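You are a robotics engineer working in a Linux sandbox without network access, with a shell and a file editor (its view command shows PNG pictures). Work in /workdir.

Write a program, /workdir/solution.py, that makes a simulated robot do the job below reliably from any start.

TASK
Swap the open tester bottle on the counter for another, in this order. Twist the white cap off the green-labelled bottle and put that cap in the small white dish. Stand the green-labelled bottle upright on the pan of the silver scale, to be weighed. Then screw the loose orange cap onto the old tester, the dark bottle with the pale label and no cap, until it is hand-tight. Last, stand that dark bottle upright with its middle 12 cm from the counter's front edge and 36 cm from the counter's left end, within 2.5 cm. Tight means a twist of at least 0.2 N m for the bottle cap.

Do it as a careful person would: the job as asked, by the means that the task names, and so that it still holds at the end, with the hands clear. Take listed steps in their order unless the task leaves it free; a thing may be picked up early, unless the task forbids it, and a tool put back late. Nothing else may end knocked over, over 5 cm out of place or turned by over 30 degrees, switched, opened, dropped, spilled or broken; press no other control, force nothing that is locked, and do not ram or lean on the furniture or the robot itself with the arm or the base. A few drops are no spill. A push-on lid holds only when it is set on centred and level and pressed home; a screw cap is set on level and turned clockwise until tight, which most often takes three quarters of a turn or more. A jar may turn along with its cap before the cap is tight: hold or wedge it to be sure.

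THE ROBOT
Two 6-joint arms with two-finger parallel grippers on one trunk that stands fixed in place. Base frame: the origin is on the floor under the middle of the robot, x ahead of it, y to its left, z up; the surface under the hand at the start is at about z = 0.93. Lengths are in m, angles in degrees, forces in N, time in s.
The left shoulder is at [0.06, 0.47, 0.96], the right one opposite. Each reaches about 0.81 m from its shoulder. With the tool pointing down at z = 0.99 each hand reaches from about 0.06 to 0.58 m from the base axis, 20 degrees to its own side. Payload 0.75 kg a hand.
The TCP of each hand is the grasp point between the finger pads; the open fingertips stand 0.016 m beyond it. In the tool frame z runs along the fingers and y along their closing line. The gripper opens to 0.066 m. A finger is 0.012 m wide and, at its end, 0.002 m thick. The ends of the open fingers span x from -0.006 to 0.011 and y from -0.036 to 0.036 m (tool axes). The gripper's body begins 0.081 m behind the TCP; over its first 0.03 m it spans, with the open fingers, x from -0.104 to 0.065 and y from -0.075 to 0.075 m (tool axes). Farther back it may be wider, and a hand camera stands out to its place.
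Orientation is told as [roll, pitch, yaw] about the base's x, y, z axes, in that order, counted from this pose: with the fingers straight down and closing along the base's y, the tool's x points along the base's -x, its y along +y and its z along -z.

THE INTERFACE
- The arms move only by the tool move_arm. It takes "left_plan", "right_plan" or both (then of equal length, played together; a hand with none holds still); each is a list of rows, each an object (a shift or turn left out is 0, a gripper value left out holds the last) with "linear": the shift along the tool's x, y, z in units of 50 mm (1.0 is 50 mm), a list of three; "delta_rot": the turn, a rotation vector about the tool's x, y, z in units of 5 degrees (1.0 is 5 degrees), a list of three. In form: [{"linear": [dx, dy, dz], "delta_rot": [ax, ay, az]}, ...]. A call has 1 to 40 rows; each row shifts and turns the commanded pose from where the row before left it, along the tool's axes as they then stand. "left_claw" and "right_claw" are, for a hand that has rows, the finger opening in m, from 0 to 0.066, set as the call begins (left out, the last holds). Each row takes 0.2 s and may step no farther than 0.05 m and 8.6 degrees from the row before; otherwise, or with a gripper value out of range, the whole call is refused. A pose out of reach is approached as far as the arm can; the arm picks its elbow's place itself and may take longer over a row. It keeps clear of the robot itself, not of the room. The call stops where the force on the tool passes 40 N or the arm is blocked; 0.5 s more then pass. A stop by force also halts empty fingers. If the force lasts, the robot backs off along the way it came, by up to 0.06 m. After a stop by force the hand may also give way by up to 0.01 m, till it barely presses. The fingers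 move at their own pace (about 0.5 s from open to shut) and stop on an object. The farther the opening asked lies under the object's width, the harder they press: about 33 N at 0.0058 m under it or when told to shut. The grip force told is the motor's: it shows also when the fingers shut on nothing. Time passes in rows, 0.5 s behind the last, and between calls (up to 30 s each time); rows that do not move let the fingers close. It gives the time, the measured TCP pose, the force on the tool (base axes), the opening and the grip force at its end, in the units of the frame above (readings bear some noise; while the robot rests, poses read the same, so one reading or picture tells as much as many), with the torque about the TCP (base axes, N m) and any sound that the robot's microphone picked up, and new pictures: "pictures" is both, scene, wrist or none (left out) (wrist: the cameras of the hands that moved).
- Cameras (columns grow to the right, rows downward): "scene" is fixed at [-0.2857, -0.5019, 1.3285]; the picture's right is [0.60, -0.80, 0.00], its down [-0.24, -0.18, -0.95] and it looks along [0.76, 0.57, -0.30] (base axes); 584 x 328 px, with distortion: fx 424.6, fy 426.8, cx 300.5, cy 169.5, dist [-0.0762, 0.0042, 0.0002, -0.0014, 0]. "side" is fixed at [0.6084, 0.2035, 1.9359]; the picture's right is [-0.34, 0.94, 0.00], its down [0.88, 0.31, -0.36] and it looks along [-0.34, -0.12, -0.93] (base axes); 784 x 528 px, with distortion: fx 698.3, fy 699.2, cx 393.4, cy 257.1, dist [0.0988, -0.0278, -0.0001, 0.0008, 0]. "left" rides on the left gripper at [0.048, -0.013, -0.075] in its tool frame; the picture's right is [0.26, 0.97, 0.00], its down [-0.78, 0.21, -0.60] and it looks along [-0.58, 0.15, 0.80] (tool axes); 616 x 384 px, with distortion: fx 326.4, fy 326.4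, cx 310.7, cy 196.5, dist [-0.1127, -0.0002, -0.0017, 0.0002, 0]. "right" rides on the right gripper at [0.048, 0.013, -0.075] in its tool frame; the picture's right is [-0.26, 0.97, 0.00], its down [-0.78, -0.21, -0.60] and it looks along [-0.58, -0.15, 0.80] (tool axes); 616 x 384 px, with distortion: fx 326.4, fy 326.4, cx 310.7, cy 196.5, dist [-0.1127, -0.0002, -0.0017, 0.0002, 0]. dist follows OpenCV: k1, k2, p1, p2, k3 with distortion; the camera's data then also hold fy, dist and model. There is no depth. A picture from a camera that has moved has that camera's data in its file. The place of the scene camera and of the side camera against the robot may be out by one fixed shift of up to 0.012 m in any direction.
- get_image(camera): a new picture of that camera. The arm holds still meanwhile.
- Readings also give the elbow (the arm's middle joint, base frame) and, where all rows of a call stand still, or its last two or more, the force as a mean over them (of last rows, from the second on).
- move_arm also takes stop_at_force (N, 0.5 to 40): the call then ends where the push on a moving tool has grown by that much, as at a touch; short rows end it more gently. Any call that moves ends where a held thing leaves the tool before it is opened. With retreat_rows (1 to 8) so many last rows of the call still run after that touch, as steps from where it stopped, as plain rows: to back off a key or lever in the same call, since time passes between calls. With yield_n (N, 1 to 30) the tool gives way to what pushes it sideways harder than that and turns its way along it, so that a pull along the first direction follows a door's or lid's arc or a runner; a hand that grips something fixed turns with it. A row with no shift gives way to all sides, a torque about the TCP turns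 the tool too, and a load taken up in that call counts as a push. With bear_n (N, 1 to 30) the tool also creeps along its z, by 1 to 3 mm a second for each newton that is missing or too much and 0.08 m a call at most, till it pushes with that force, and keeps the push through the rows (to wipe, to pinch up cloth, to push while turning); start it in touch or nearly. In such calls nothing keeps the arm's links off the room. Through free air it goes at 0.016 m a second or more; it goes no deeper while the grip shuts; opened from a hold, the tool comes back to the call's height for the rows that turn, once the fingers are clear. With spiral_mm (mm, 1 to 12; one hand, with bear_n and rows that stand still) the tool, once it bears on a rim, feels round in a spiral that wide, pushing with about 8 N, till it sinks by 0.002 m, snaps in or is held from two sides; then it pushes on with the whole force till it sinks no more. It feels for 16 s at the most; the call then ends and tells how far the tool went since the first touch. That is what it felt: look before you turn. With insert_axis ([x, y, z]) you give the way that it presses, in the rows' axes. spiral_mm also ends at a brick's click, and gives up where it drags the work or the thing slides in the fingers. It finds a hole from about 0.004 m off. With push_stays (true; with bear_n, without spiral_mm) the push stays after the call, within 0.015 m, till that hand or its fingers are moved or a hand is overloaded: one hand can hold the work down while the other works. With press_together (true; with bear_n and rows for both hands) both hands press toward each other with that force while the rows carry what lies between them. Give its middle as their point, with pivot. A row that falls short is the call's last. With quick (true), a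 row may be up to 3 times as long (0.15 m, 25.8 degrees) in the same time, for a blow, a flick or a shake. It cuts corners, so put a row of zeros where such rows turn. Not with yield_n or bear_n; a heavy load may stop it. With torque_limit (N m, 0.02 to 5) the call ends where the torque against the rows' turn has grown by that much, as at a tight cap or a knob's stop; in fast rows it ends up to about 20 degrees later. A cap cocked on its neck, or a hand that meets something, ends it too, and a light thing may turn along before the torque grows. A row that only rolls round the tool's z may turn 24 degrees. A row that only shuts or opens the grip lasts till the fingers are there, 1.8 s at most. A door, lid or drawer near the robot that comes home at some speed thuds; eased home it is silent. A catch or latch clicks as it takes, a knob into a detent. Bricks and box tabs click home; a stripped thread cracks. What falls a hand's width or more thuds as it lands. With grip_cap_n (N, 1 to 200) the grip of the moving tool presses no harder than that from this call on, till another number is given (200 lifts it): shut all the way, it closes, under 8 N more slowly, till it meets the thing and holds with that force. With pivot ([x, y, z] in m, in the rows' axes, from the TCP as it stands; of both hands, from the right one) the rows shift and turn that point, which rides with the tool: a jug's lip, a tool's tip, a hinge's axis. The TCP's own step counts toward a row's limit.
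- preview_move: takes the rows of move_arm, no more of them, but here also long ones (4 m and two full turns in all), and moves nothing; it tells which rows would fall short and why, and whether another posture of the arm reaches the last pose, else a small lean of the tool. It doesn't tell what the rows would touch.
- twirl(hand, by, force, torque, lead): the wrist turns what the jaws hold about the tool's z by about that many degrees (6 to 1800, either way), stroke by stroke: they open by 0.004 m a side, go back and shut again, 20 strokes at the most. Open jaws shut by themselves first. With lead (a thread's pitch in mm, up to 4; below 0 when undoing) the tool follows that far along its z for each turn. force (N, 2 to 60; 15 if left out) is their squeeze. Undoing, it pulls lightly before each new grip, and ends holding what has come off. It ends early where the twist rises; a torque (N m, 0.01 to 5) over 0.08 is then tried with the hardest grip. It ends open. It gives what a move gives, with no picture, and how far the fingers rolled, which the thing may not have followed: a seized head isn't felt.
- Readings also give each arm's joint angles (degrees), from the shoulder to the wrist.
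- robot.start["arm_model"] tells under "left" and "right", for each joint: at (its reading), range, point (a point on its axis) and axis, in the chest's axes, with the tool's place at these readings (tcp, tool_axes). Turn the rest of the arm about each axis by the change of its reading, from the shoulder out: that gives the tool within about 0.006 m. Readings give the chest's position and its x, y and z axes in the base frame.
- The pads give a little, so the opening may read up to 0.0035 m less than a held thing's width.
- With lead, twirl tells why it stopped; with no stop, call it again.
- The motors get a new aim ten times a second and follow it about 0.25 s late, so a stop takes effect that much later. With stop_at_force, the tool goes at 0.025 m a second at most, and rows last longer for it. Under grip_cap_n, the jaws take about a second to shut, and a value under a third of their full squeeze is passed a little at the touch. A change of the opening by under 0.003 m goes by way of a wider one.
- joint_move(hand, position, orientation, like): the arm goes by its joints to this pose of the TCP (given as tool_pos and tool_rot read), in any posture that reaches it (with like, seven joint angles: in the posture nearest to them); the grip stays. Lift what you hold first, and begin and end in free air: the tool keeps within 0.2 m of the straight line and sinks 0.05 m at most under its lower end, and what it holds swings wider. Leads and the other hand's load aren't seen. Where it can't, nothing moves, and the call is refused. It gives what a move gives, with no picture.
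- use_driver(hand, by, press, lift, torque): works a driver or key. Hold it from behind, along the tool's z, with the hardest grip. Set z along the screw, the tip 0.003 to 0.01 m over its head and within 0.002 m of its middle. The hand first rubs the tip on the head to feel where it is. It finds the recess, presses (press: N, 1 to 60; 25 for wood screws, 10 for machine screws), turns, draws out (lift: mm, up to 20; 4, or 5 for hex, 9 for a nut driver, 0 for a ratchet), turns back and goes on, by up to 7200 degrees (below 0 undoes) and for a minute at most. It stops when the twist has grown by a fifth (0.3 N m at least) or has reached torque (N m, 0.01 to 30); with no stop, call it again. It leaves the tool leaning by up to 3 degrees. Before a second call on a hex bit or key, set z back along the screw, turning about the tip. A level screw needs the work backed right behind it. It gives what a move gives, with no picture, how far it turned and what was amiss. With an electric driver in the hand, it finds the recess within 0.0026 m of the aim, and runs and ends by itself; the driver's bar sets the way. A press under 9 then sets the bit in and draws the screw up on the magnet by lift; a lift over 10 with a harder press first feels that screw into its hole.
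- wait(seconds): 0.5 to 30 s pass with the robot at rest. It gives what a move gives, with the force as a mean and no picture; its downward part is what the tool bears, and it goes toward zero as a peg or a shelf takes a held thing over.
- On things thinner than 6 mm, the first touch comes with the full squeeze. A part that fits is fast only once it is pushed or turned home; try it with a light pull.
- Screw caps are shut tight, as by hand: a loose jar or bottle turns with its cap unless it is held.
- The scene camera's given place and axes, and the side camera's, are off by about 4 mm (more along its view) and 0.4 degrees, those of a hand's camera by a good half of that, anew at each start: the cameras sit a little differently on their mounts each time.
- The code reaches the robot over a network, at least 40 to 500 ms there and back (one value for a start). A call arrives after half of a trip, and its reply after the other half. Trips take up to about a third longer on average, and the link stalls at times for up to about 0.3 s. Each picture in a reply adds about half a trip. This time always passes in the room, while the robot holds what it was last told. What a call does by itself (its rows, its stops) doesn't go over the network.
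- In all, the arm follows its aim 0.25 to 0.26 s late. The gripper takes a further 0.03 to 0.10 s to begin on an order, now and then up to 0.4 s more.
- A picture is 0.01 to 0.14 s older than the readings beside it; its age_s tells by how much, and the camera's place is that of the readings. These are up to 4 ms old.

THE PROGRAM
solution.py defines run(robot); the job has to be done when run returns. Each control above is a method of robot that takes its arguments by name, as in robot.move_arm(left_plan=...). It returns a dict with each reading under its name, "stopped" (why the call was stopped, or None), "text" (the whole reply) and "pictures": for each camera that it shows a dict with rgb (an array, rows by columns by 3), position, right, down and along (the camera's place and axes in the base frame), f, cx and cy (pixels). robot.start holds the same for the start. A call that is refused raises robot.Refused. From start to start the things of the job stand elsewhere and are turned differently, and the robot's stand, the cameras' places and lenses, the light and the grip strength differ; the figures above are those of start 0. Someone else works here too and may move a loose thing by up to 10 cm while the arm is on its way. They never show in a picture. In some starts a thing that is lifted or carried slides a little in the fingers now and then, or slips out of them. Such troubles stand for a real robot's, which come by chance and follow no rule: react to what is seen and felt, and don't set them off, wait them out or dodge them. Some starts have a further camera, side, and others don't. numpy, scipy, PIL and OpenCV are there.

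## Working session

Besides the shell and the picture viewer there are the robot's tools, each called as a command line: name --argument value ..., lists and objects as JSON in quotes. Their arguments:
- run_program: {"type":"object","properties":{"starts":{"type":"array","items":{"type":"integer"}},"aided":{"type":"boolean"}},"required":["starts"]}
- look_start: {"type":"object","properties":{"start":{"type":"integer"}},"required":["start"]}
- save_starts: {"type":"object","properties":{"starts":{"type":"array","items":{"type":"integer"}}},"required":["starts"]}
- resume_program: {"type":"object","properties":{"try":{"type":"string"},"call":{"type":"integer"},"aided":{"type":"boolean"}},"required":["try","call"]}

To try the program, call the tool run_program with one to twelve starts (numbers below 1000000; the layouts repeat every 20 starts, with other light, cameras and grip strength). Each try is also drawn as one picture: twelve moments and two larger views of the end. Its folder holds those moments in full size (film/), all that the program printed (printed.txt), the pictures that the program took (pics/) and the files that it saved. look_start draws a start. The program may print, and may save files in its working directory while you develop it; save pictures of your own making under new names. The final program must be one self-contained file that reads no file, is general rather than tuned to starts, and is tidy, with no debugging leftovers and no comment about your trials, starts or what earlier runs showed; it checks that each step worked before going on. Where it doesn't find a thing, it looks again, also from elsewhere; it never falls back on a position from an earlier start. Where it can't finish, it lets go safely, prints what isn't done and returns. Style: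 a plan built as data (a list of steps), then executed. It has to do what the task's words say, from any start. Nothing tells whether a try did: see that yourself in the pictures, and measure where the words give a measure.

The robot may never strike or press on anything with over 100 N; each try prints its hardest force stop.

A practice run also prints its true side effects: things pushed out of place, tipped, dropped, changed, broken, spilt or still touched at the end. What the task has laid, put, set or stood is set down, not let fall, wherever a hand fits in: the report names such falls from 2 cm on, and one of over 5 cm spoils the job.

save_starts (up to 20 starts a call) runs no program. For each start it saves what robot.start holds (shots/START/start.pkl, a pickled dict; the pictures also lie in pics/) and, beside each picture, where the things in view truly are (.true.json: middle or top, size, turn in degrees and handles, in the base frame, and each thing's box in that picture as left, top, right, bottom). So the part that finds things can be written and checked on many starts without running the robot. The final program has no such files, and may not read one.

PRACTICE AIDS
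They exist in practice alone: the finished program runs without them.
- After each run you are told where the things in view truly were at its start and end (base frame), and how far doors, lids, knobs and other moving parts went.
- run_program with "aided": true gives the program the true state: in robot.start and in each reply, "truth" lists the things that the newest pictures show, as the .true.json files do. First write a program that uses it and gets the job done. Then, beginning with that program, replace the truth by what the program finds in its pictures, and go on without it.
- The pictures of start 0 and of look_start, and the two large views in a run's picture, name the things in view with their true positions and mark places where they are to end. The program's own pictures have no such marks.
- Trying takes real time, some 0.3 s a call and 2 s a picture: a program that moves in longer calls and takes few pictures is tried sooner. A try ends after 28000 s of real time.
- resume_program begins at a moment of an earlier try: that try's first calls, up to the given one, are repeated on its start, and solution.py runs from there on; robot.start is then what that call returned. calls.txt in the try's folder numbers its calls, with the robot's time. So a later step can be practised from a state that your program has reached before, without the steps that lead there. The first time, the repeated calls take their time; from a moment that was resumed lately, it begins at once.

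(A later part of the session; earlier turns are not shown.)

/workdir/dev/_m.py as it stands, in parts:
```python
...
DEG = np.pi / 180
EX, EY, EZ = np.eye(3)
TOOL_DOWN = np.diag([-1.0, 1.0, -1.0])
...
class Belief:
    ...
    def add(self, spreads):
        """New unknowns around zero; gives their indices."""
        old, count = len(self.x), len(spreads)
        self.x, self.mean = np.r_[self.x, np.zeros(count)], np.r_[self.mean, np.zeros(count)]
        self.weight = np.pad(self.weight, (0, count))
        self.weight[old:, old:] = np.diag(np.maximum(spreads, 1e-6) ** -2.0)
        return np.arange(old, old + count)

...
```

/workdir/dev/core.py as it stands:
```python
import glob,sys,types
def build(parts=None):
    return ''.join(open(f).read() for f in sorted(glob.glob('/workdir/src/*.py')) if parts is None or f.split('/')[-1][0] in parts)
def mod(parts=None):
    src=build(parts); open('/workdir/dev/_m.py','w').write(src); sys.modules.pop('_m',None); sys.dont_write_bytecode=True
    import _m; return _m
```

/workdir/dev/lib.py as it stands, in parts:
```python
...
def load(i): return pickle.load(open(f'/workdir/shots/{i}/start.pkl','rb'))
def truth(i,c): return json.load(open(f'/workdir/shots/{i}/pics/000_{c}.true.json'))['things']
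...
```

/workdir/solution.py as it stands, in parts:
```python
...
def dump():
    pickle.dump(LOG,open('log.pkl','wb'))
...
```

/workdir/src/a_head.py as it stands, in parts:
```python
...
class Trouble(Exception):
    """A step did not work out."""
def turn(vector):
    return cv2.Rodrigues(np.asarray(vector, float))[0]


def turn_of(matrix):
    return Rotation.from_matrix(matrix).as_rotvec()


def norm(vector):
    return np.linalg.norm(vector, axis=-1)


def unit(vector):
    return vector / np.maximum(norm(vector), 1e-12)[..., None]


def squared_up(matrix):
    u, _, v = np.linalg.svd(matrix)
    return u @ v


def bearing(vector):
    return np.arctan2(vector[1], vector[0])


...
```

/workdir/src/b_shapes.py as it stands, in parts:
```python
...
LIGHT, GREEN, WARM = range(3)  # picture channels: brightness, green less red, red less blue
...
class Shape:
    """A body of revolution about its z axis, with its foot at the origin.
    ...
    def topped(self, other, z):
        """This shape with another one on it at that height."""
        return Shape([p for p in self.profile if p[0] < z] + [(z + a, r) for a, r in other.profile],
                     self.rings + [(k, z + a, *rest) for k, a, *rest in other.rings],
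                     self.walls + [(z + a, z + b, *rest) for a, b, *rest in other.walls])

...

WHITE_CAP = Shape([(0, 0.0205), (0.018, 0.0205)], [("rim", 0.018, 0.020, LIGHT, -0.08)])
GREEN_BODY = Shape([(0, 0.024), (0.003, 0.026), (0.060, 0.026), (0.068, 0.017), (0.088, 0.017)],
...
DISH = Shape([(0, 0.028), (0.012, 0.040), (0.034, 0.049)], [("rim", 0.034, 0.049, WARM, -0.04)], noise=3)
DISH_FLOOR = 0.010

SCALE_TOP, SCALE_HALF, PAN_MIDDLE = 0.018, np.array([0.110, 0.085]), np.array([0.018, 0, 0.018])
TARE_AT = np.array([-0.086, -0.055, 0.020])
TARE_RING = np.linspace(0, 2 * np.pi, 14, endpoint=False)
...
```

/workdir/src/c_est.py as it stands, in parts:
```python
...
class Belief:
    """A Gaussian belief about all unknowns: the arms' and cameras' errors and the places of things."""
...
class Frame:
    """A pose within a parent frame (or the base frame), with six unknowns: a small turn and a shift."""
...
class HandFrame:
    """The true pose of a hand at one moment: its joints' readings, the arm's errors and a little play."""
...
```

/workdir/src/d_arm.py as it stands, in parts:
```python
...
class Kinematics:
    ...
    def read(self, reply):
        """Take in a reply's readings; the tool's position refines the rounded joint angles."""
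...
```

```bash
cd /workdir; df -h . | tail -1; ls runs/004_start0 runs/004_start0/pics | head -40; head -30 runs/004_start0/calls.txt; grep stair runs/004_start0/printed.txt; python3 - <<'E'
import sys; sys.path.insert(0,'dev')
import lib, numpy as np
for i in range(20):
    T={t['name']:t for c in ('side','scene') for t in lib.truth(i,c)}
    g=np.array(T['spirulina bottle']['centre'][:2]); d=g-[.45,-.06]
    s=lib.load(i)
    print(i,d,'dish',np.array(T['sample dish']['centre'][:2])-d,'dark',np.array(T['lutein bottle']['centre'][:2])-d, s['left_tool_pos'],s['right_tool_pos'],s['chest position'])
E
```

```text
/dev/vda        252G  1.7G   80G   3% /
runs/004_start0:
calls.txt
film
film.png
log.pkl
pics
printed.txt
solution.py

runs/004_start0/pics:
000_left.json
000_left.png
000_right.json
000_right.png
000_scene.json
000_scene.png
000_side.json
000_side.png
002_right.json
002_right.png
003_right.json
003_right.png
005_right.json
005_right.png
006_right.json
006_right.png
007_right.json
007_right.png
011_left.json
011_left.png
012_left.json
012_left.png
014_left.json
014_left.png
015_left.json
015_left.png
016_left.json
016_left.png
044_right.json
044_right.png
1 2.0 s joint_move
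2 3.6 s move_arm
3 5.4 s move_arm
4 7.0 s move_arm
5 8.6 s move_arm
6 10.4 s move_arm
7 12.4 s move_arm
8 14.3 s joint_move
9 15.9 s move_arm
10 17.7 s move_arm
11 19.5 s move_arm
12 21.3 s move_arm
13 23.1 s move_arm
14 24.6 s move_arm
15 26.7 s joint_move
16 27.7 s move_arm
17 28.7 s move_arm
18 29.6 s move_arm
19 30.6 s move_arm
20 31.6 s move_arm
21 32.5 s move_arm
22 33.5 s move_arm
23 34.5 s move_arm
24 35.5 s move_arm
25 36.4 s move_arm
26 37.4 s move_arm
27 38.4 s move_arm
28 39.3 s move_arm
29 40.3 s move_arm
30 41.4 s move_arm
stair 0 [0. 0. 0. 0. 0. 0.] [-0.05  0.43  0.36 -0.    0.26 -0.05] [-12.1, -15.1, -10.5]
stair 0.5 [ 0.15  0.5  -0.3   0.25  0.25  0.25] [0.05 0.63 0.36 0.2  0.26 0.05] [-9.1, -13.3, -7.2]
stair 1 [ 0.3  1.  -0.6  0.5  0.5  0.5] [ 0.15  1.23 -0.04  0.6   0.56  0.15] [-12.0, -17.2, -11.0]
stair 1.5 [ 0.45  1.5  -0.9   0.75  0.75  0.75] [ 0.35  1.43 -0.04  0.6   0.56  0.45] [-7.6, -12.5, -6.2]
stair 2 [ 0.6  2.  -1.2  1.   1.   1. ] [ 0.45  2.13 -0.54  0.9   0.76  0.65] [-12.6, -17.8, -11.3]
stair 1.5 [ 0.45  1.5  -0.9   0.75  0.75  0.75] [ 0.45  2.13 -0.54  0.7   0.86  0.65] [-7.7, -10.2, -5.9]
stair 1 [ 0.3  1.  -0.6  0.5  0.5  0.5] [ 0.45  2.13 -0.54  0.5   0.66  0.65] [6.7, 9.9, 9.1]
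stair 0.5 [ 0.15  0.5  -0.3   0.25  0.25  0.25] [0.25 2.13 0.06 0.5  0.16 0.45] [6.8, 10.0, 4.2]
stair 0 [0. 0. 0. 0. 0. 0.] [ 0.15  2.13  0.06 -0.1   0.16  0.35] [13.4, 17.9, 9.6]
stair -0.5 [-0.15 -0.5   0.3  -0.25 -0.25 -0.25] [-0.05  2.13  0.06 -0.1   0.16  0.05] [4.5, 7.7, -1.2]
stair -1 [-0.3 -1.   0.6 -0.5 -0.5 -0.5] [-0.25  1.63  0.36 -0.3  -0.04 -0.15] [14.5, 20.4, 10.1]
stair -1.5 [-0.45 -1.5   0.9  -0.75 -0.75 -0.75] [-0.35  0.93  0.86 -0.7  -0.54 -0.75] [14.2, 18.6, 10.5]
stair -1 [-0.3 -1.   0.6 -0.5 -0.5 -0.5] [-0.35  0.93  0.96 -0.7  -0.64 -0.75] [0.5, 0.5, -4.0]
stair -0.5 [-0.15 -0.5   0.3  -0.25 -0.25 -0.25] [-0.25  0.93  0.86 -0.3  -0.44 -0.75] [-1.5, -3.1, -5.3]
stair 0 [0. 0. 0. 0. 0. 0.] [-0.15  0.93  0.86 -0.3  -0.44 -0.15] [1.3, 0.4, -1.1]
stair 0.5 [ 0.15  0.5  -0.3   0.25  0.25  0.25] [ 0.15  0.93  0.66 -0.2  -0.24  0.15] [-7.5, -10.1, -9.4]
stair 1 [ 0.3  1.  -0.6  0.5  0.5  0.5] [0.25 1.03 0.46 0.2  0.16 0.35] [-12.1, -15.7, -11.4]
0 [0. 0.] dish [ 0.396 -0.262] dark [ 0.56 -0.1 ] [0.3001, 0.4705, 1.1672] [0.2986, -0.1909, 1.171] [-0.0001, 0.0, 0.96]
1 [ 0.   -0.05] dish [ 0.429 -0.235] dark [ 0.552 -0.088] [0.301, 0.4699, 1.1681] [0.3078, -0.2836, 1.1715] [-0.0003, -0.0, 0.9599]
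2 [ 0.05 -0.05] dish [ 0.507 -0.309] dark [ 0.546 -0.092] [0.3003, 0.4705, 1.1671] [0.3046, -0.2873, 1.1708] [-0.0001, 0.0, 0.96]
3 [ 0.  -0.1] dish [ 0.32  -0.206] dark [ 0.559 -0.09 ] [0.3003, 0.4698, 1.1668] [0.2873, -0.3045, 1.171] [-0.0001, -0.0, 0.9599]
4 [0. 0.] dish [ 0.455 -0.277] dark [ 0.541 -0.097] [0.3005, 0.4698, 1.1681] [0.2781, -0.2203, 1.1707] [0.0002, 0.0002, 0.96]
5 [ 0.   -0.05] dish [ 0.397 -0.216] dark [ 0.542 -0.101] [0.3009, 0.4702, 1.1674] [0.2887, -0.2059, 1.1707] [-0.0002, 0.0001, 0.96]
6 [ 0.05 -0.05] dish [ 0.506 -0.313] dark [ 0.565 -0.096] [0.3002, 0.47, 1.1675] [0.2899, -0.2042, 1.1706] [0.0, 0.0001, 0.9599]
7 [0.  0.3] dish [ 0.464 -0.326] dark [ 0.571 -0.089] [0.3107, 0.3279, 1.1714] [0.3006, -0.4703, 1.1581] [-0.0001, 0.0001, 0.9601]
8 [ 0.  -0.1] dish [ 0.409 -0.21 ] dark [ 0.545 -0.081] [0.3009, 0.47, 1.1692] [0.2669, -0.2329, 1.1714] [0.0, 0.0, 0.9599]
9 [ 0.05 -0.05] dish [ 0.432 -0.273] dark [ 0.542 -0.095] [0.3005, 0.4701, 1.1674] [0.277, -0.2207, 1.1711] [0.0001, -0.0001, 0.96]
10 [ 0.05 -0.05] dish [ 0.375 -0.229] dark [ 0.56 -0.1 ] [0.3006, 0.4699, 1.1661] [0.2776, -0.2196, 1.171] [-0.0002, 0.0001, 0.9601]
11 [ 0.  -0.1] dish [ 0.508 -0.31 ] dark [ 0.571 -0.098] [0.3009, 0.47, 1.1678] [0.2724, -0.2269, 1.1714] [0.0002, 0.0, 0.96]
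12 [ 0.   -0.05] dish [ 0.432 -0.218] dark [ 0.576 -0.081] [0.3004, 0.4702, 1.1674] [0.2753, -0.2229, 1.1706] [0.0, -0.0001, 0.9599]
13 [0. 0.] dish [ 0.524 -0.325] dark [ 0.547 -0.087] [0.3003, 0.4697, 1.167] [0.2831, -0.213, 1.1707] [0.0001, -0.0002, 0.9599]
14 [ 0.   -0.05] dish [ 0.424 -0.234] dark [ 0.545 -0.099] [0.3006, 0.4697, 1.1674] [0.293, -0.1992, 1.1706] [-0.0002, 0.0, 0.96]
15 [ 0.  -0.1] dish [ 0.483 -0.303] dark [ 0.576 -0.102] [0.3007, 0.4699, 1.1684] [0.3109, -0.371, 1.172] [0.0001, 0.0001, 0.96]
16 [ 0.  -0.1] dish [ 0.329 -0.262] dark [ 0.567 -0.085] [0.3005, 0.4697, 1.167] [0.3079, -0.3494, 1.171] [-0.0001, -0.0001, 0.9601]
17 [ 0.  -0.1] dish [ 0.458 -0.332] dark [ 0.578 -0.094] [0.3005, 0.4704, 1.1683] [0.291, -0.3008, 1.1715] [-0.0001, -0.0, 0.9599]
18 [ 0.   -0.05] dish [ 0.401 -0.282] dark [ 0.57  -0.095] [0.3005, 0.4699, 1.1685] [0.3068, -0.2846, 1.1719] [-0.0001, -0.0, 0.96]
19 [ 0.05 -0.05] dish [ 0.403 -0.31 ] dark [ 0.545 -0.08 ] [0.3005, 0.4705, 1.167] [0.2667, -0.2333, 1.1707] [0.0001, -0.0002, 0.96]
```

View /workdir/shots/7/pics/000_side.png

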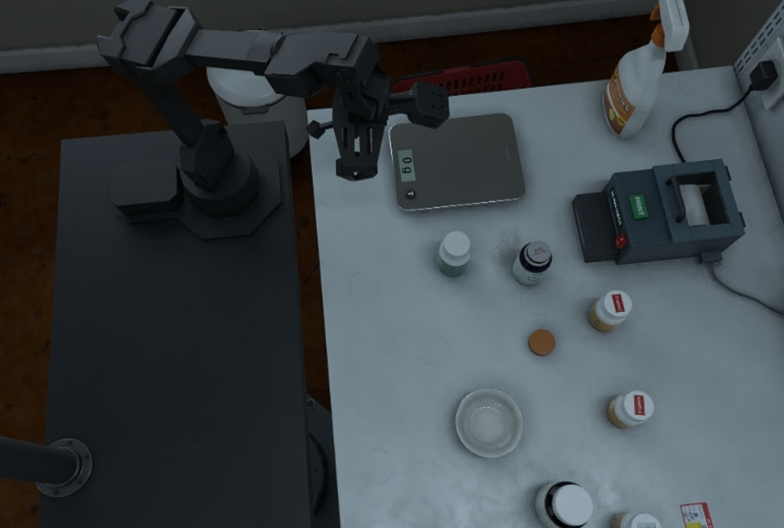

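```bash
cd /workdir; python3 - <<'E'
import re
s=open('src/b_shapes.py').read()
old=s[s.index('WHITE_CAP = Shape'):s.index('DISH_FLOOR')]
new='''WHITE_CAP = Shape([(0, 0.0205), (0.018, 0.0205)], [("rim", 0.0177, 0.0203, LIGHT, -0.08)])
GREEN_BODY = Shape([(0, 0.024), (0.003, 0.026), (0.060, 0.026), (0.068, 0.017), (0.088, 0.017)],
                   [("band", 0.0033, 0.0257, GREEN, 0.13), ("band", 0.0575, 0.026, GREEN, -0.15)],
                   [(0.006, 0.054, 0.026, GREEN, -0.12)])
WHITE_CAP_Z = 0.074
GREEN_CAPPED = GREEN_BODY.topped(WHITE_CAP, WHITE_CAP_Z)

ORANGE_CAP = Shape([(0, 0.0203), (0.0125, 0.0203)],
                   [("band", 0.0005, 0.0198, WARM, 0.3), ("back", 0.0123, 0.0203, WARM, -0.45)],
                   [(0.003, 0.010, 0.020, WARM, -0.3)])
DARK_BODY = Shape([(0, 0.024), (0.003, 0.0253), (0.072, 0.0253), (0.083, 0.017), (0.097, 0.017)],
                  [("band", 0.0039, 0.0253, LIGHT, 0.3), ("band", 0.0665, 0.0253, LIGHT, -0.45)],
                  [(0.068, 0.072, 0.0251, LIGHT, 0.4), (0.008, 0.061, 0.0253, GREEN, -0.035)])
DARK_OPEN = Shape(DARK_BODY.profile,
                  DARK_BODY.rings + [("band", 0.084, 0.0197, LIGHT, 0.35), ("band", 0.087, 0.0178, LIGHT, -0.35),
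                                     ("band", 0.097, 0.0172, LIGHT, 0.45), ("back", 0.097, 0.0172, LIGHT, -0.2)],
                  DARK_BODY.walls)
ORANGE_CAP_Z = 0.086
DARK_CAPPED = DARK_BODY.topped(ORANGE_CAP, ORANGE_CAP_Z)

DISH = Shape([(0, 0.028), (0.012, 0.040), (0.034, 0.0495)], [("rim", 0.034, 0.0495, WARM, -0.04)], noise=3)
'''
s=s.replace(old,new).replace('-0.055, 0.020])','-0.055, 0.0194])')
open('src/b_shapes.py','w').write(s)
E
python3 dev/ba.py 003_start5 003_start0 | grep -v play
```

```text
003_start5 18.769547700881958
left off [-0.5   0.36  0.15  0.69 -0.15  1.27 -0.12  0.3   0.02 -0.79] mount [-0.11 -0.26  0.  ] [ 1.86  0.43 -2.18]
right off [-0.9  -0.69  0.39  1.95 -0.57 -4.62  0.02  0.06  0.04  0.37] mount [-0.05 -0.1  -0.02] [-3.7  -0.09  2.96]
003_start0 19.320793390274048
left off [-0.07 -0.47  0.75  0.46 -1.46 -2.55 -0.08  0.27  0.02 -0.76] mount [-0.13  0.   -0.14] [ 3.3  -0.99 -0.54]
right off [-0.1  -1.14  0.52  0.77 -1.03  1.57  0.08  0.07 -0.01  0.31] mount [ 0.22  0.   -0.16] [ 1.08  0.29 -2.07]
('bottle c', np.int64(0)) 413 z,r [ 0.5 19.8] dr,dz mm [-0.18  0.15] rms 0.53 str 0.59
('bottle c', np.int64(1)) 569 z,r [12.3 20.3] dr,dz mm [-0.21 -0.28] rms 0.39 str 0.81
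('bottle c', np.int64(2)) 179 z,r [ 3. 20.] dr,dz mm [-0.32  0.  ] rms 0.64 str 0.94
('counter', np.int64(0)) 441 z,r [  0.   266.44] dr,dz mm [ 0.   -0.06] rms 0.48 str 0.99
('lutein b', np.int64(0)) 361 z,r [ 3.9 25.3] dr,dz mm [-0.47 -0.22] rms 0.61 str 0.73
('lutein b', np.int64(1)) 646 z,r [66.5 25.3] dr,dz mm [-0.03  0.29] rms 0.35 str 0.99
('lutein b', np.int64(2)) 604 z,r [84.  19.7] dr,dz mm [ 0.21 -0.07] rms 0.43 str 0.97
('lutein b', np.int64(3)) 641 z,r [87.  17.8] dr,dz mm [-0.48  0.06] rms 0.44 str 0.99
('lutein b', np.int64(4)) 634 z,r [97.  17.2] dr,dz mm [ 0.08 -0.27] rms 0.39 str 0.96
('lutein b', np.int64(5)) 406 z,r [97.  17.2] dr,dz mm [0.1  0.22] rms 0.43 str 0.96
('lutein b', np.int64(6)) 174 z,r [68.  25.1] dr,dz mm [-0.21  0.  ] rms 0.64 str 0.91
('lutein b', np.int64(7)) 856 z,r [ 8.  25.3] dr,dz mm [-0. -0.] rms 0.81 str 0.89
('sample b', np.int64(0)) 541 z,r [ 3.  23.5] dr,dz mm [-0.75  0.24] rms 0.65 str 0.6
('sample b', np.int64(1)) 473 z,r [50.  23.5] dr,dz mm [-0.21 -1.12] rms 0.61 str 0.89
('sample b', np.int64(2)) 661 z,r [24.22 23.5 ] dr,dz mm [-0.28  0.  ] rms 0.78 str 0.76
('sample d', np.int64(0)) 309 z,r [34.  49.5] dr,dz mm [ 0.35 -0.02] rms 0.61 str 0.95
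('scale', np.int64(0)) 306 z,r [19.4  94.63] dr,dz mm [ 0.05 -0.52] rms 0.89 str 0.83
('scale', np.int64(1)) 88 z,r [18.   78.27] dr,dz mm [-0.13 -0.18] rms 0.57 str 0.97
('scale', np.int64(2)) 79 z,r [ 18.   101.38] dr,dz mm [-0.04 -0.21] rms 0.59 str 0.97
('scale', np.int64(3)) 77 z,r [ 18.   100.67] dr,dz mm [0.35 0.2 ] rms 0.5 str 0.97
('scale', np.int64(4)) 93 z,r [ 18.   100.67] dr,dz mm [-0.54 -0.28] rms 0.62 str 0.98
('scale', np.int64(5)) 231 z,r [ 18.   128.05] dr,dz mm [ 0.03 -0.48] rms 0.56 str 0.97
('scale', np.int64(6)) 163 z,r [ 18.   128.05] dr,dz mm [0.01 0.25] rms 1.02 str 0.98
('scale', np.int64(7)) 159 z,r [18.   96.97] dr,dz mm [ 0.21 -0.58] rms 0.91 str 0.96
('scale', np.int64(8)) 223 z,r [ 18.   121.08] dr,dz mm [-0.58 -0.08] rms 0.82 str 0.95
('spirulin', np.int64(0)) 382 z,r [ 3.3 25.7] dr,dz mm [-0.07  0.08] rms 0.45 str 0.76
('spirulin', np.int64(1)) 504 z,r [57.5 26. ] dr,dz mm [-0.64 -0.03] rms 0.53 str 0.79
('spirulin', np.int64(2)) 685 z,r [91.7 20.3] dr,dz mm [ 0.15 -0.46] rms 0.77 str 1.0
('spirulin', np.int64(3)) 629 z,r [ 6. 26.] dr,dz mm [-0.05 -0.  ] rms 0.65 str 0.62
```

```bash
cd /workdir; python3 - <<'E'
s=open('src/b_shapes.py').read()
s=s.replace('("band", 0.0575, 0.026, GREEN, -0.15)','("band", 0.0575, 0.0256, GREEN, -0.15)').replace('("rim", 0.0177, 0.0203','("rim", 0.0174, 0.0204')
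s=s.replace('[("band", 0.0005, 0.0198, WARM, 0.3), ("back", 0.0123, 0.0203, WARM, -0.45)],\n                   [(0.003, 0.010, 0.020, WARM, -0.3)]','[("band", 0.0006, 0.0197, WARM, 0.3), ("back", 0.0121, 0.0201, WARM, -0.45)],\n                   [(0.003, 0.010, 0.0198, WARM, -0.3)]')
s=s.replace('("band", 0.0039, 0.0253, LIGHT, 0.3), ("band", 0.0665','("band", 0.0037, 0.0250, LIGHT, 0.3), ("band", 0.0667').replace('0.087, 0.0178','0.087, 0.0175')
open('src/b_shapes.py','w').write(s)
E
cat > src/d_arm.py <<'E'


# ---------------------------------------------------------------- the arms

JOINTS = [0, 1, 3, 4, 5, 6]  # of the seven readings; the third is no real joint
JOINT_OFFSET = np.array([0.6, 0.8, 1.0, 2.0, 2.0, 3.0]) * DEG  # spreads of the readings' errors
JOINT_SAG = np.array([0.15, 0.3, 1.0, 1.0]) * DEG  # of the second to fifth joint, for each N m of weight
JOINT_PLAY = np.array([0.1, 0.15, 0.15, 0.3, 0.3, 0.4]) * DEG
# Friction leaves a joint behind its aim by about this much, moving down and up its scale.
LAG = np.array([[-0.12, -1.7, -0.6, -0.15, -0.2, -0.3], [0.12, -0.2, 0.1, 0.15, 0.2, 0.3]]) * DEG
STILL = {"linear": [0, 0, 0], "delta_rot": [0, 0, 0]}
TILT, SPIN = 3, 4


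def stance_at(point, tilt=0.0, spin=0.0):
    """A hand's pose in its arm's upright plane: the TCP, the tilt from straight down, the spin about the tool's z."""
    return np.r_[point, tilt, spin]


def shifted(stance, shift):
    return stance + np.r_[shift, 0, 0]


def shot_pose(shot):
    return squared_up(np.array([shot["right"], shot["down"], shot["along"]], float).T), np.array(shot["position"], float)


def tool_pose(reply, name):
    axes = Rotation.from_euler("xyz", reply[name + "_tool_rot"], degrees=True).as_matrix() @ TOOL_DOWN
    return axes, np.array(reply[name + "_tool_pos"], float)


class Kinematics:
    """An arm's geometry, and its true pose as the readings and the belief give it."""

    def __init__(self, start, name, belief):
        model, chest = start["arm_model"][name], np.array(start["chest position"])
        self.name, self.belief = name, belief
        self.home = np.radians(model["at"])[JOINTS]
        self.limits = np.radians(model["range"])[JOINTS]
        self.pivots, self.spins = np.array(model["point"])[JOINTS] + chest, unit(np.array(model["axis"])[JOINTS])
        self.home_pose = squared_up(np.transpose(model["tool_axes"])), model["tcp"] + chest
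        self.shoulder = self.pivots[1]
        self.links = norm(np.diff([self.shoulder, self.pivots[2], self.pivots[4], self.home_pose[1]], axis=0))
        flat = self.home * [1, 1, 1, 0, 1, 1]
        self.zero = flat - self.angles_at(self.stance_of(self.forward(flat)[:2]))
        self.errors = belief.add(np.r_[JOINT_OFFSET, JOINT_SAG])
        self.joints, self.frame = self.home, None
        self.read(start)
        (axes, origin), (eye_axes, eye) = tool_pose(start, name), shot_pose(start["pictures"][name])
        self.camera = Frame(belief, axes.T @ eye_axes, (eye - origin) @ axes, belief.add([0.25 * DEG] * 3 + [0.0025] * 3))

    def read(self, reply):
        """Take in a reply's readings; the tool's position refines the rounded joint angles."""
        joints = np.radians(reply[self.name + "_joint angles"])[JOINTS]
        _, origin, spins, pivots = self.forward(joints)
        levers = np.cross(spins, origin - pivots)
        self.joints = joints + levers @ np.linalg.solve(levers.T @ levers + 0.03 * np.eye(3),
                                                        tool_pose(reply, self.name)[1] - origin)
        self.opening, self.grip = reply[self.name + "_gripper_width"], reply[self.name + "_gripper_force"]
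        self.moment = np.array(reply[self.name + "_moment"])

    def forward(self, joints):
        """The tool's axes and origin at these joint angles, and each joint's axis and a point on it."""
        axes, shift, spins, pivots = np.eye(3), np.zeros(3), [], []
        for spin, pivot, angle in zip(self.spins, self.pivots, joints - self.home):
            spins.append(axes @ spin)
            pivots.append(axes @ pivot + shift)
            axes = axes @ turn(spin * angle)
            shift = pivots[-1] - axes @ pivot
        return axes @ self.home_pose[0], axes @ self.home_pose[1] + shift, np.array(spins), np.array(pivots)

    def pose_at(self, stance):
        heading = turn(EZ * bearing(stance[:3] - self.shoulder))
        return heading @ turn(-EY * stance[TILT]) @ TOOL_DOWN @ turn(EZ * stance[SPIN]), stance[:3]

    def stance_of(self, pose):
        axes = turn(-EZ * bearing(pose[1] - self.shoulder)) @ pose[0]
        tilt = np.arctan2(axes[0, 2], -axes[2, 2])
        return stance_at(pose[1], tilt, bearing(axes[:, 0] @ turn(-EY * tilt) @ TOOL_DOWN))

    def wrist_at(self, stance):
        """The wrist's place in the arm's plane, as a complex number from the shoulder."""
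        out = stance[:3] - self.shoulder
        return norm(out[:2]) + 1j * (out[2] + self.links[2] * np.exp(1j * stance[TILT]))

    def angles_at(self, stance):
        wrist, (upper, fore, _) = self.wrist_at(stance), self.links
        rise = np.angle(wrist) + np.arccos(min((abs(wrist) ** 2 + upper ** 2 - fore ** 2) / (2 * upper * abs(wrist)), 1))
        slope = np.angle(wrist - upper * np.exp(1j * rise))
        return np.array([bearing(stance[:3] - self.shoulder) * self.spins[0, 2], -rise, rise - slope, 0,
                         slope - stance[TILT], -stance[SPIN]])

    def joints_at(self, stance):
        """What the joints read when the hand truly has that stance."""
        joints = self.zero + self.angles_at(stance)
        return joints - self.error(joints)

    def spare(self, stance):
        """How much farther the arm could stretch."""
        return self.links[:2].sum() - abs(self.wrist_at(stance))

    def error_basis(self, joints):
        """How each of the arm's unknown errors bends each joint: fixed offsets, and sag under the links' weight."""
        axes, origin, spins, pivots = self.forward(joints)
        weights = [(8, (pivots[1] + pivots[2]) / 2, 1), (12, (pivots[2] + pivots[4]) / 2, 2), (7, origin - 0.1 * axes[:, 2], 4)]
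        basis = np.eye(6, 10)
        for j in range(1, 5):
            basis[j, 5 + j] = sum(np.cross(at - pivots[j], -load * EZ) @ spins[j] for load, at, last in weights if j <= last)
        return basis

    def hand(self):
        """The hand's frame now; it is the same frame for as long as the arm has not moved."""
        if self.frame is None or abs(self.frame.joints - self.joints).max() > 0.15 * DEG:
            self.frame = HandFrame(self)
        return self.frame

    def error(self, joints):
        """True less read joint angles; the play found in the last picture holds near that posture."""
        error = self.error_basis(joints) @ self.belief.x[self.errors]
        if self.frame is not None:
            error += self.belief.x[self.frame.play] * np.exp(-(norm((joints - self.frame.joints)[:5]) / (25 * DEG)) ** 2)
        return error

    def pose(self):
        return self.forward(self.joints + self.error(self.joints))[:2]

    def stance(self):
        return self.stance_of(self.pose())


class Arm(Kinematics):
    """Moves an arm through stances, aiming each joint ahead by what its friction will hold back."""

    def __init__(self, robot, name, belief, team):
        super().__init__(robot.start, name, belief)
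        self.robot, self.team = robot, team
        self.aim, self.lag, self.way = self.joints, LAG.copy(), np.zeros(6, int)
        self.stopped = None

    def call(self, control, **arguments):
        try:
            reply = getattr(self.robot, control)(**arguments)
        except self.robot.Refused as refusal:
            raise Trouble(f"the {self.name} arm refused a move: {refusal}") from None
        for arm in self.team:
            arm.read(reply)
        self.stopped = reply["stopped"]
        return reply

    def play(self, rows, claw=None, **options):
        if claw is not None:
            options[self.name + "_claw"] = float(claw)
        return self.call("move_arm", **{self.name + "_plan": rows}, **options)

    def rows_to(self, aim):
        """Rows from the last aim to a new one."""
        (axes, origin), (to_axes, to) = self.forward(self.aim)[:2], self.forward(aim)[:2]
        rotation = turn_of(axes.T @ to_axes)
        count = int(max(norm(to - origin) / 0.045, norm(rotation) / (8 * DEG))) + 1
        self.aim = aim
        return [{"linear": ((to - origin) @ axes @ turn(rotation * i / count) / count / 0.05).tolist(),
                 "delta_rot": (rotation / count / (5 * DEG)).tolist()} for i in range(count)]

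    def swing(self, stance):
        """Go by the joints, whatever the wrist's posture; for an empty hand high above the counter."""
        aim = self.joints_at(stance)
        axes, origin = self.forward(aim)[:2]
        angles = Rotation.from_matrix(axes @ TOOL_DOWN).as_euler("xyz", degrees=True)
        self.call("joint_move", hand=self.name, position=origin.tolist(), orientation=angles.tolist(),
                  like=np.degrees(np.insert(aim, 2, 0)).tolist())
        self.aim = aim

    def follow(self, *stances, pace=0.025, learn=True, **options):
        """Go through the stances in straight lines, by `pace` a row."""
        rows, last, rested = [], self.stance(), self.joints
        lag, self.way = self.aim - self.joints, np.zeros(6, int)
        for stance in stances:
            count = int(max(norm((stance - last)[:3]) / pace, abs(stance - last)[3:].max() / (7 * DEG))) + 1
            for between in np.linspace(last, stance, count + 1)[1:]:
                joints = self.joints_at(between)
                moving = abs(joints - rested) > 0.1 * DEG
                self.way = np.where(moving, np.sign(joints - rested), self.way)
                lag = np.where(moving, np.where(self.way > 0, self.lag[1], self.lag[0]), lag)
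                rested = np.where(moving, joints, rested)
                rows += self.rows_to(joints + lag)
            last = stance
        rows.append(STILL)
        for part in np.array_split(rows, len(rows) // 41 + 1):
            self.play(list(part), **options)
            if self.stopped:
                return
        if learn:
            seen = np.clip(self.aim - self.joints, LAG - 1.2 * DEG, LAG + 1.2 * DEG)
            self.lag += np.array([self.way < 0, self.way > 0]) * 0.7 * (seen - self.lag)

    def miss(self, stance):
        """How far the hand is from a stance; a turn counts by what it does 5 cm away."""
        (axes, origin), (to_axes, to) = self.pose(), self.pose_at(stance)
        return np.hypot(norm(to - origin), 0.05 * norm(turn_of(axes.T @ to_axes)))

    def settle(self, stance, tolerance=0.002, tries=5):
        for _ in range(tries):
            if self.miss(stance) < tolerance:
                break
            self.follow(stance)
E
cat > dev/harness.py <<'E'


# ---- development only
import pickle, time, traceback
np.set_printoptions(precision=3, suppress=True, linewidth=170)
LOG = []
class Proxy:
    def __init__(s, robot):
        s._r = robot; s.start = robot.start; s.Refused = robot.Refused; LOG.append(('start', {}, robot.start))
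    def __getattr__(s, n):
        f = getattr(s._r, n)
        def g(**k):
            r = f(**k); LOG.append((n, k, r))
            note = [l for l in r.get('text', '').split('\n') if not l.startswith(('left_', 'right_', 'chest', 't:')) and l.strip() and 'joints allow' not in l and not l.startswith(('picture','Picture'))]
            if note and not r.get('pictures') or r.get('stopped'): print('   #', len(LOG) - 1, n, r.get('stopped'), [l[:200] for l in note])
            return r
        return g
_run = run
def run(robot):
    t = time.process_time()
    try: _run(Proxy(robot))
    except Exception: print(traceback.format_exc())
    finally:
        pickle.dump(LOG, open('log.pkl', 'wb')); print('calls', len(LOG), 'pics', sum(len(r['pictures']) for _, _, r in LOG), 'cpu', round(time.process_time() - t))
E
cat > dev/x_survey.py <<'E'


DATA=[]
def run(robot):
    B=Belief(); team=[]; team+=[Arm(robot,h,B,team) for h in('left','right')]
    for arm in team: arm.swing(stance_at([0.28,arm.shoulder[1],1.17]))
    for arm in team:
        s=np.sign(arm.shoulder[1])
        for x,y,z,t,yaw in [(0.27,0.40,1.17,12,8),(0.27,0.34,1.16,18,-35),(0.22,0.12,1.17,18,0),(0.30,0.02,1.13,25,-45),(0.40,0.2,1.15,5,-10),(0.28,0.47,1.17,0,0)]:
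            p=np.array([x,s*y,z]); st=stance_at(p,t*DEG,bearing(p-arm.shoulder)-s*yaw*DEG-s*15*DEG)
            for k in range(3):
                arm.follow(st); DATA.append((arm.name,k,arm.aim,arm.joints,arm.way,arm.joints_at(st),arm.error_basis(arm.joints),arm.miss(st)))
            print(arm.name,[round(d[-1]*1e3,1) for d in DATA[-3:]])
            if t: arm.play([STILL],pictures='wrist')
    pickle.dump(DATA,open('data.pkl','wb'))
E
cat > dev/mk.py <<'E'
import sys;sys.path.insert(0,'/workdir/dev')
import core
parts=sys.argv[1]; src=core.build(None if parts=='all' else parts)
for f in sys.argv[2:]: src+=open(f'/workdir/dev/{f}.py').read()
open('/workdir/solution.py','w').write(src); compile(src,'s','exec')
E
python3 dev/mk.py abcd x_survey harness; python3 - <<'E'
import sys;sys.path.insert(0,'/workdir/dev')
import core,lib
m=core.mod('abcd'); from _m import *
st=lib.load(3)
for h in('left','right'):
    k=Kinematics(st,h,Belief()); print(np.degrees(k.zero),k.links)
    for s in([.3,.1,1.1,.2,1.],[.33,-.1,.98,1.36,0],[.4,-.3,1.0,0,-2]):
        s=np.array(s); q=k.joints_at(s); print(np.degrees(q),k.stance_of(k.forward(q)[:2])-s,k.spare(s), turn_of(k.pose_at(s)[0].T@k.forward(q)[0])/DEG)
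E
```

```text
[ 0.0123 78.7797 11.2135 -0.     90.0427 -0.0394] [0.3059 0.3    0.1998]
[ 57.032    8.9312  71.7096   0.      87.9358 -57.3351] [-0.0001 -0.0001 -0.     -0.0004 -0.0003] 0.08248131310336648 [ 0.0398 -0.0227  0.0002]
[ 64.6579  27.7503  98.1472   0.     -23.7839  -0.0394] [-0.0001 -0.     -0.     -0.     -0.0002] 0.16613136741666534 [ 0.0118  0.     -0.0096]
[ 66.1818  62.8719  11.2135   0.     105.9504 114.5522] [-0.1048  0.2371 -0.0739 -0.0011 -0.0001] -0.2694000824463537 [-0.0413 -0.0653  0.0001]
[ 0.0081 78.787  11.2083  0.     90.0352 72.0368] [0.3058 0.3    0.1997]
[ 67.1659  48.6653  11.2083   0.     108.6978  14.741 ] [-0.0214 -0.0505 -0.0319  0.0001 -0.742 ] -0.06336499518084937 [  0.0027  -0.0112 -42.5178]
[ 53.8787   3.0958 138.287    0.     -39.2746  72.0368] [ 0.0001  0.     -0.0002 -0.0004  1.2579] 0.3358331976971468 [ 0.0465 -0.0033 72.075 ]
[ 26.5664   4.9413  95.4081   0.      79.6811 186.6283] [-0.0002 -0.     -0.     -0.0014 -1.0251] 0.1563017037326782 [ -0.0456  -0.0737 -58.7434]
```

```bash
cd /workdir; python3 - <<'E'
s=open('src/d_arm.py').read()
s=s.replace("""        return np.array([bearing(stance[:3] - self.shoulder) * self.spins[0, 2], -rise, rise - slope, 0,
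                         slope - stance[TILT], -stance[SPIN]])""","""        return np.array([bearing(stance[:3] - self.shoulder) * self.spins[0, 2], -rise, rise - slope, 0,
                         slope - stance[TILT], stance[SPIN] * self.spins[5] @ self.home_pose[0][:, 2]])""")
open('src/d_arm.py','w').write(s)
E
python3 dev/mk.py abcd x_survey harness; python3 - <<'E'
import sys;sys.path.insert(0,'/workdir/dev')
import core,lib
m=core.mod('abcd'); from _m import *
for i in (3,7):
  st=lib.load(i)
  for h in('left','right'):
    k=Kinematics(st,h,Belief()); print(np.degrees(k.zero),k.links)
    sg=np.sign(k.shoulder[1])
    for x,y,z,t,yaw in [(0.27,0.40,1.17,12,8),(0.27,0.34,1.16,18,-35),(0.22,0.12,1.17,18,0),(0.30,0.02,1.13,25,-45),(0.40,0.2,1.15,5,-10),(0.28,0.47,1.17,0,0)]:
        p=np.array([x,sg*y,z]); s=stance_at(p,t*DEG,bearing(p-k.shoulder)-sg*yaw*DEG-sg*15*DEG)
        q=k.joints_at(s); R,o=k.forward(q)[:2]; 
        if i==3: print(np.degrees(q).round(),abs(k.stance_of((R,o))-s).max().round(4),k.spare(s).round(3), 'look',R@k.camera.axes[:,2],'right',R@k.camera.axes[:,0])
E
```

```text
[ 0.0123 78.7797 11.2135 -0.     90.0427 -0.0394] [0.3059 0.3    0.1998]
[ 18. -30.  97.   0. 101.  41.] 0.0002 0.162 look [ 0.6227  0.3159 -0.7159] right [-0.5963  0.784  -0.1727]
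[ 32. -30. 100.   0.  92.  12.] 0.0 0.174 look [ 0.7829 -0.1705 -0.5983] right [ 0.1086  0.9844 -0.1384]
[65. -4. 75.  0. 91. 80.] 0.0007 0.092 look [ 0.6222  0.0696 -0.7798] right [-0.4774  0.8232 -0.3074]
[62. 15. 60.  0. 80. 32.] 0.0001 0.054 look [ 0.7177 -0.4214 -0.5544] right [ 0.2936  0.905  -0.3078]
[ 38.  16.  51.   0. 108.  43.] 0.0002 0.036 look [ 0.6153  0.1601 -0.7719] right [-0.3369  0.9386 -0.0739]
[  0. -22.  91.   0. 112.  15.] 0.0001 0.141 look [ 0.5176  0.2969 -0.8024] right [-0.4976  0.8674 -0.    ]
[ 0.0081 78.787  11.2083  0.     90.0352 -0.0368] [0.3058 0.3    0.1997]
[ 18. -30.  97.   0. 101.  41.] 0.0001 0.162 look [ 0.6225 -0.3158 -0.716 ] right [0.596  0.7842 0.1723]
[ 32. -30. 100.   0.  92.  12.] 0.0001 0.174 look [ 0.7829  0.1704 -0.5984] right [-0.1088  0.9844  0.1379]
[65. -4. 75.  0. 91. 80.] 0.0005 0.092 look [ 0.622  -0.0695 -0.7799] right [0.4771 0.8235 0.307 ]
[62. 15. 60.  0. 80. 32.] 0.0001 0.054 look [ 0.7176  0.4213 -0.5546] right [-0.2939  0.9051  0.3073]
[ 38.  16.  51.   0. 108.  43.] 0.0001 0.036 look [ 0.6151 -0.1601 -0.772 ] right [0.3366 0.9388 0.0735]
[  0. -22.  91.   0. 111.  15.] 0.0001 0.141 look [ 0.5175 -0.2969 -0.8025] right [ 0.4973  0.8676 -0.0004]
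[ 0.0029 78.7767 11.2233  0.     90.0325 -0.039 ] [0.3058 0.3    0.1997]
[ 0.0124 78.7746 11.2295 -0.     90.0489 -0.0298] [0.3059 0.3    0.1997]
```

```bash
cd /workdir; python3 - <<'E'
s=open('dev/x_survey.py').read()
s=s.replace("[(0.27,0.40,1.17,12,8),(0.27,0.34,1.16,18,-35),(0.22,0.12,1.17,18,0),(0.30,0.02,1.13,25,-45),(0.40,0.2,1.15,5,-10),(0.28,0.47,1.17,0,0)]","[(0.27,0.42,1.16,2,5),(0.29,0.30,1.13,8,-45),(0.24,0.12,1.16,5,0),(0.29,0.0,1.13,20,-55),(0.36,0.16,1.13,8,25),(0.28,0.47,1.17,0,15)]")
s=s.replace("-s*yaw*DEG-s*15*DEG","-s*yaw*DEG+s*15*DEG")
open('dev/x_survey.py','w').write(s)
E
python3 dev/mk.py abcd x_survey harness
```

```text
(no output)
```

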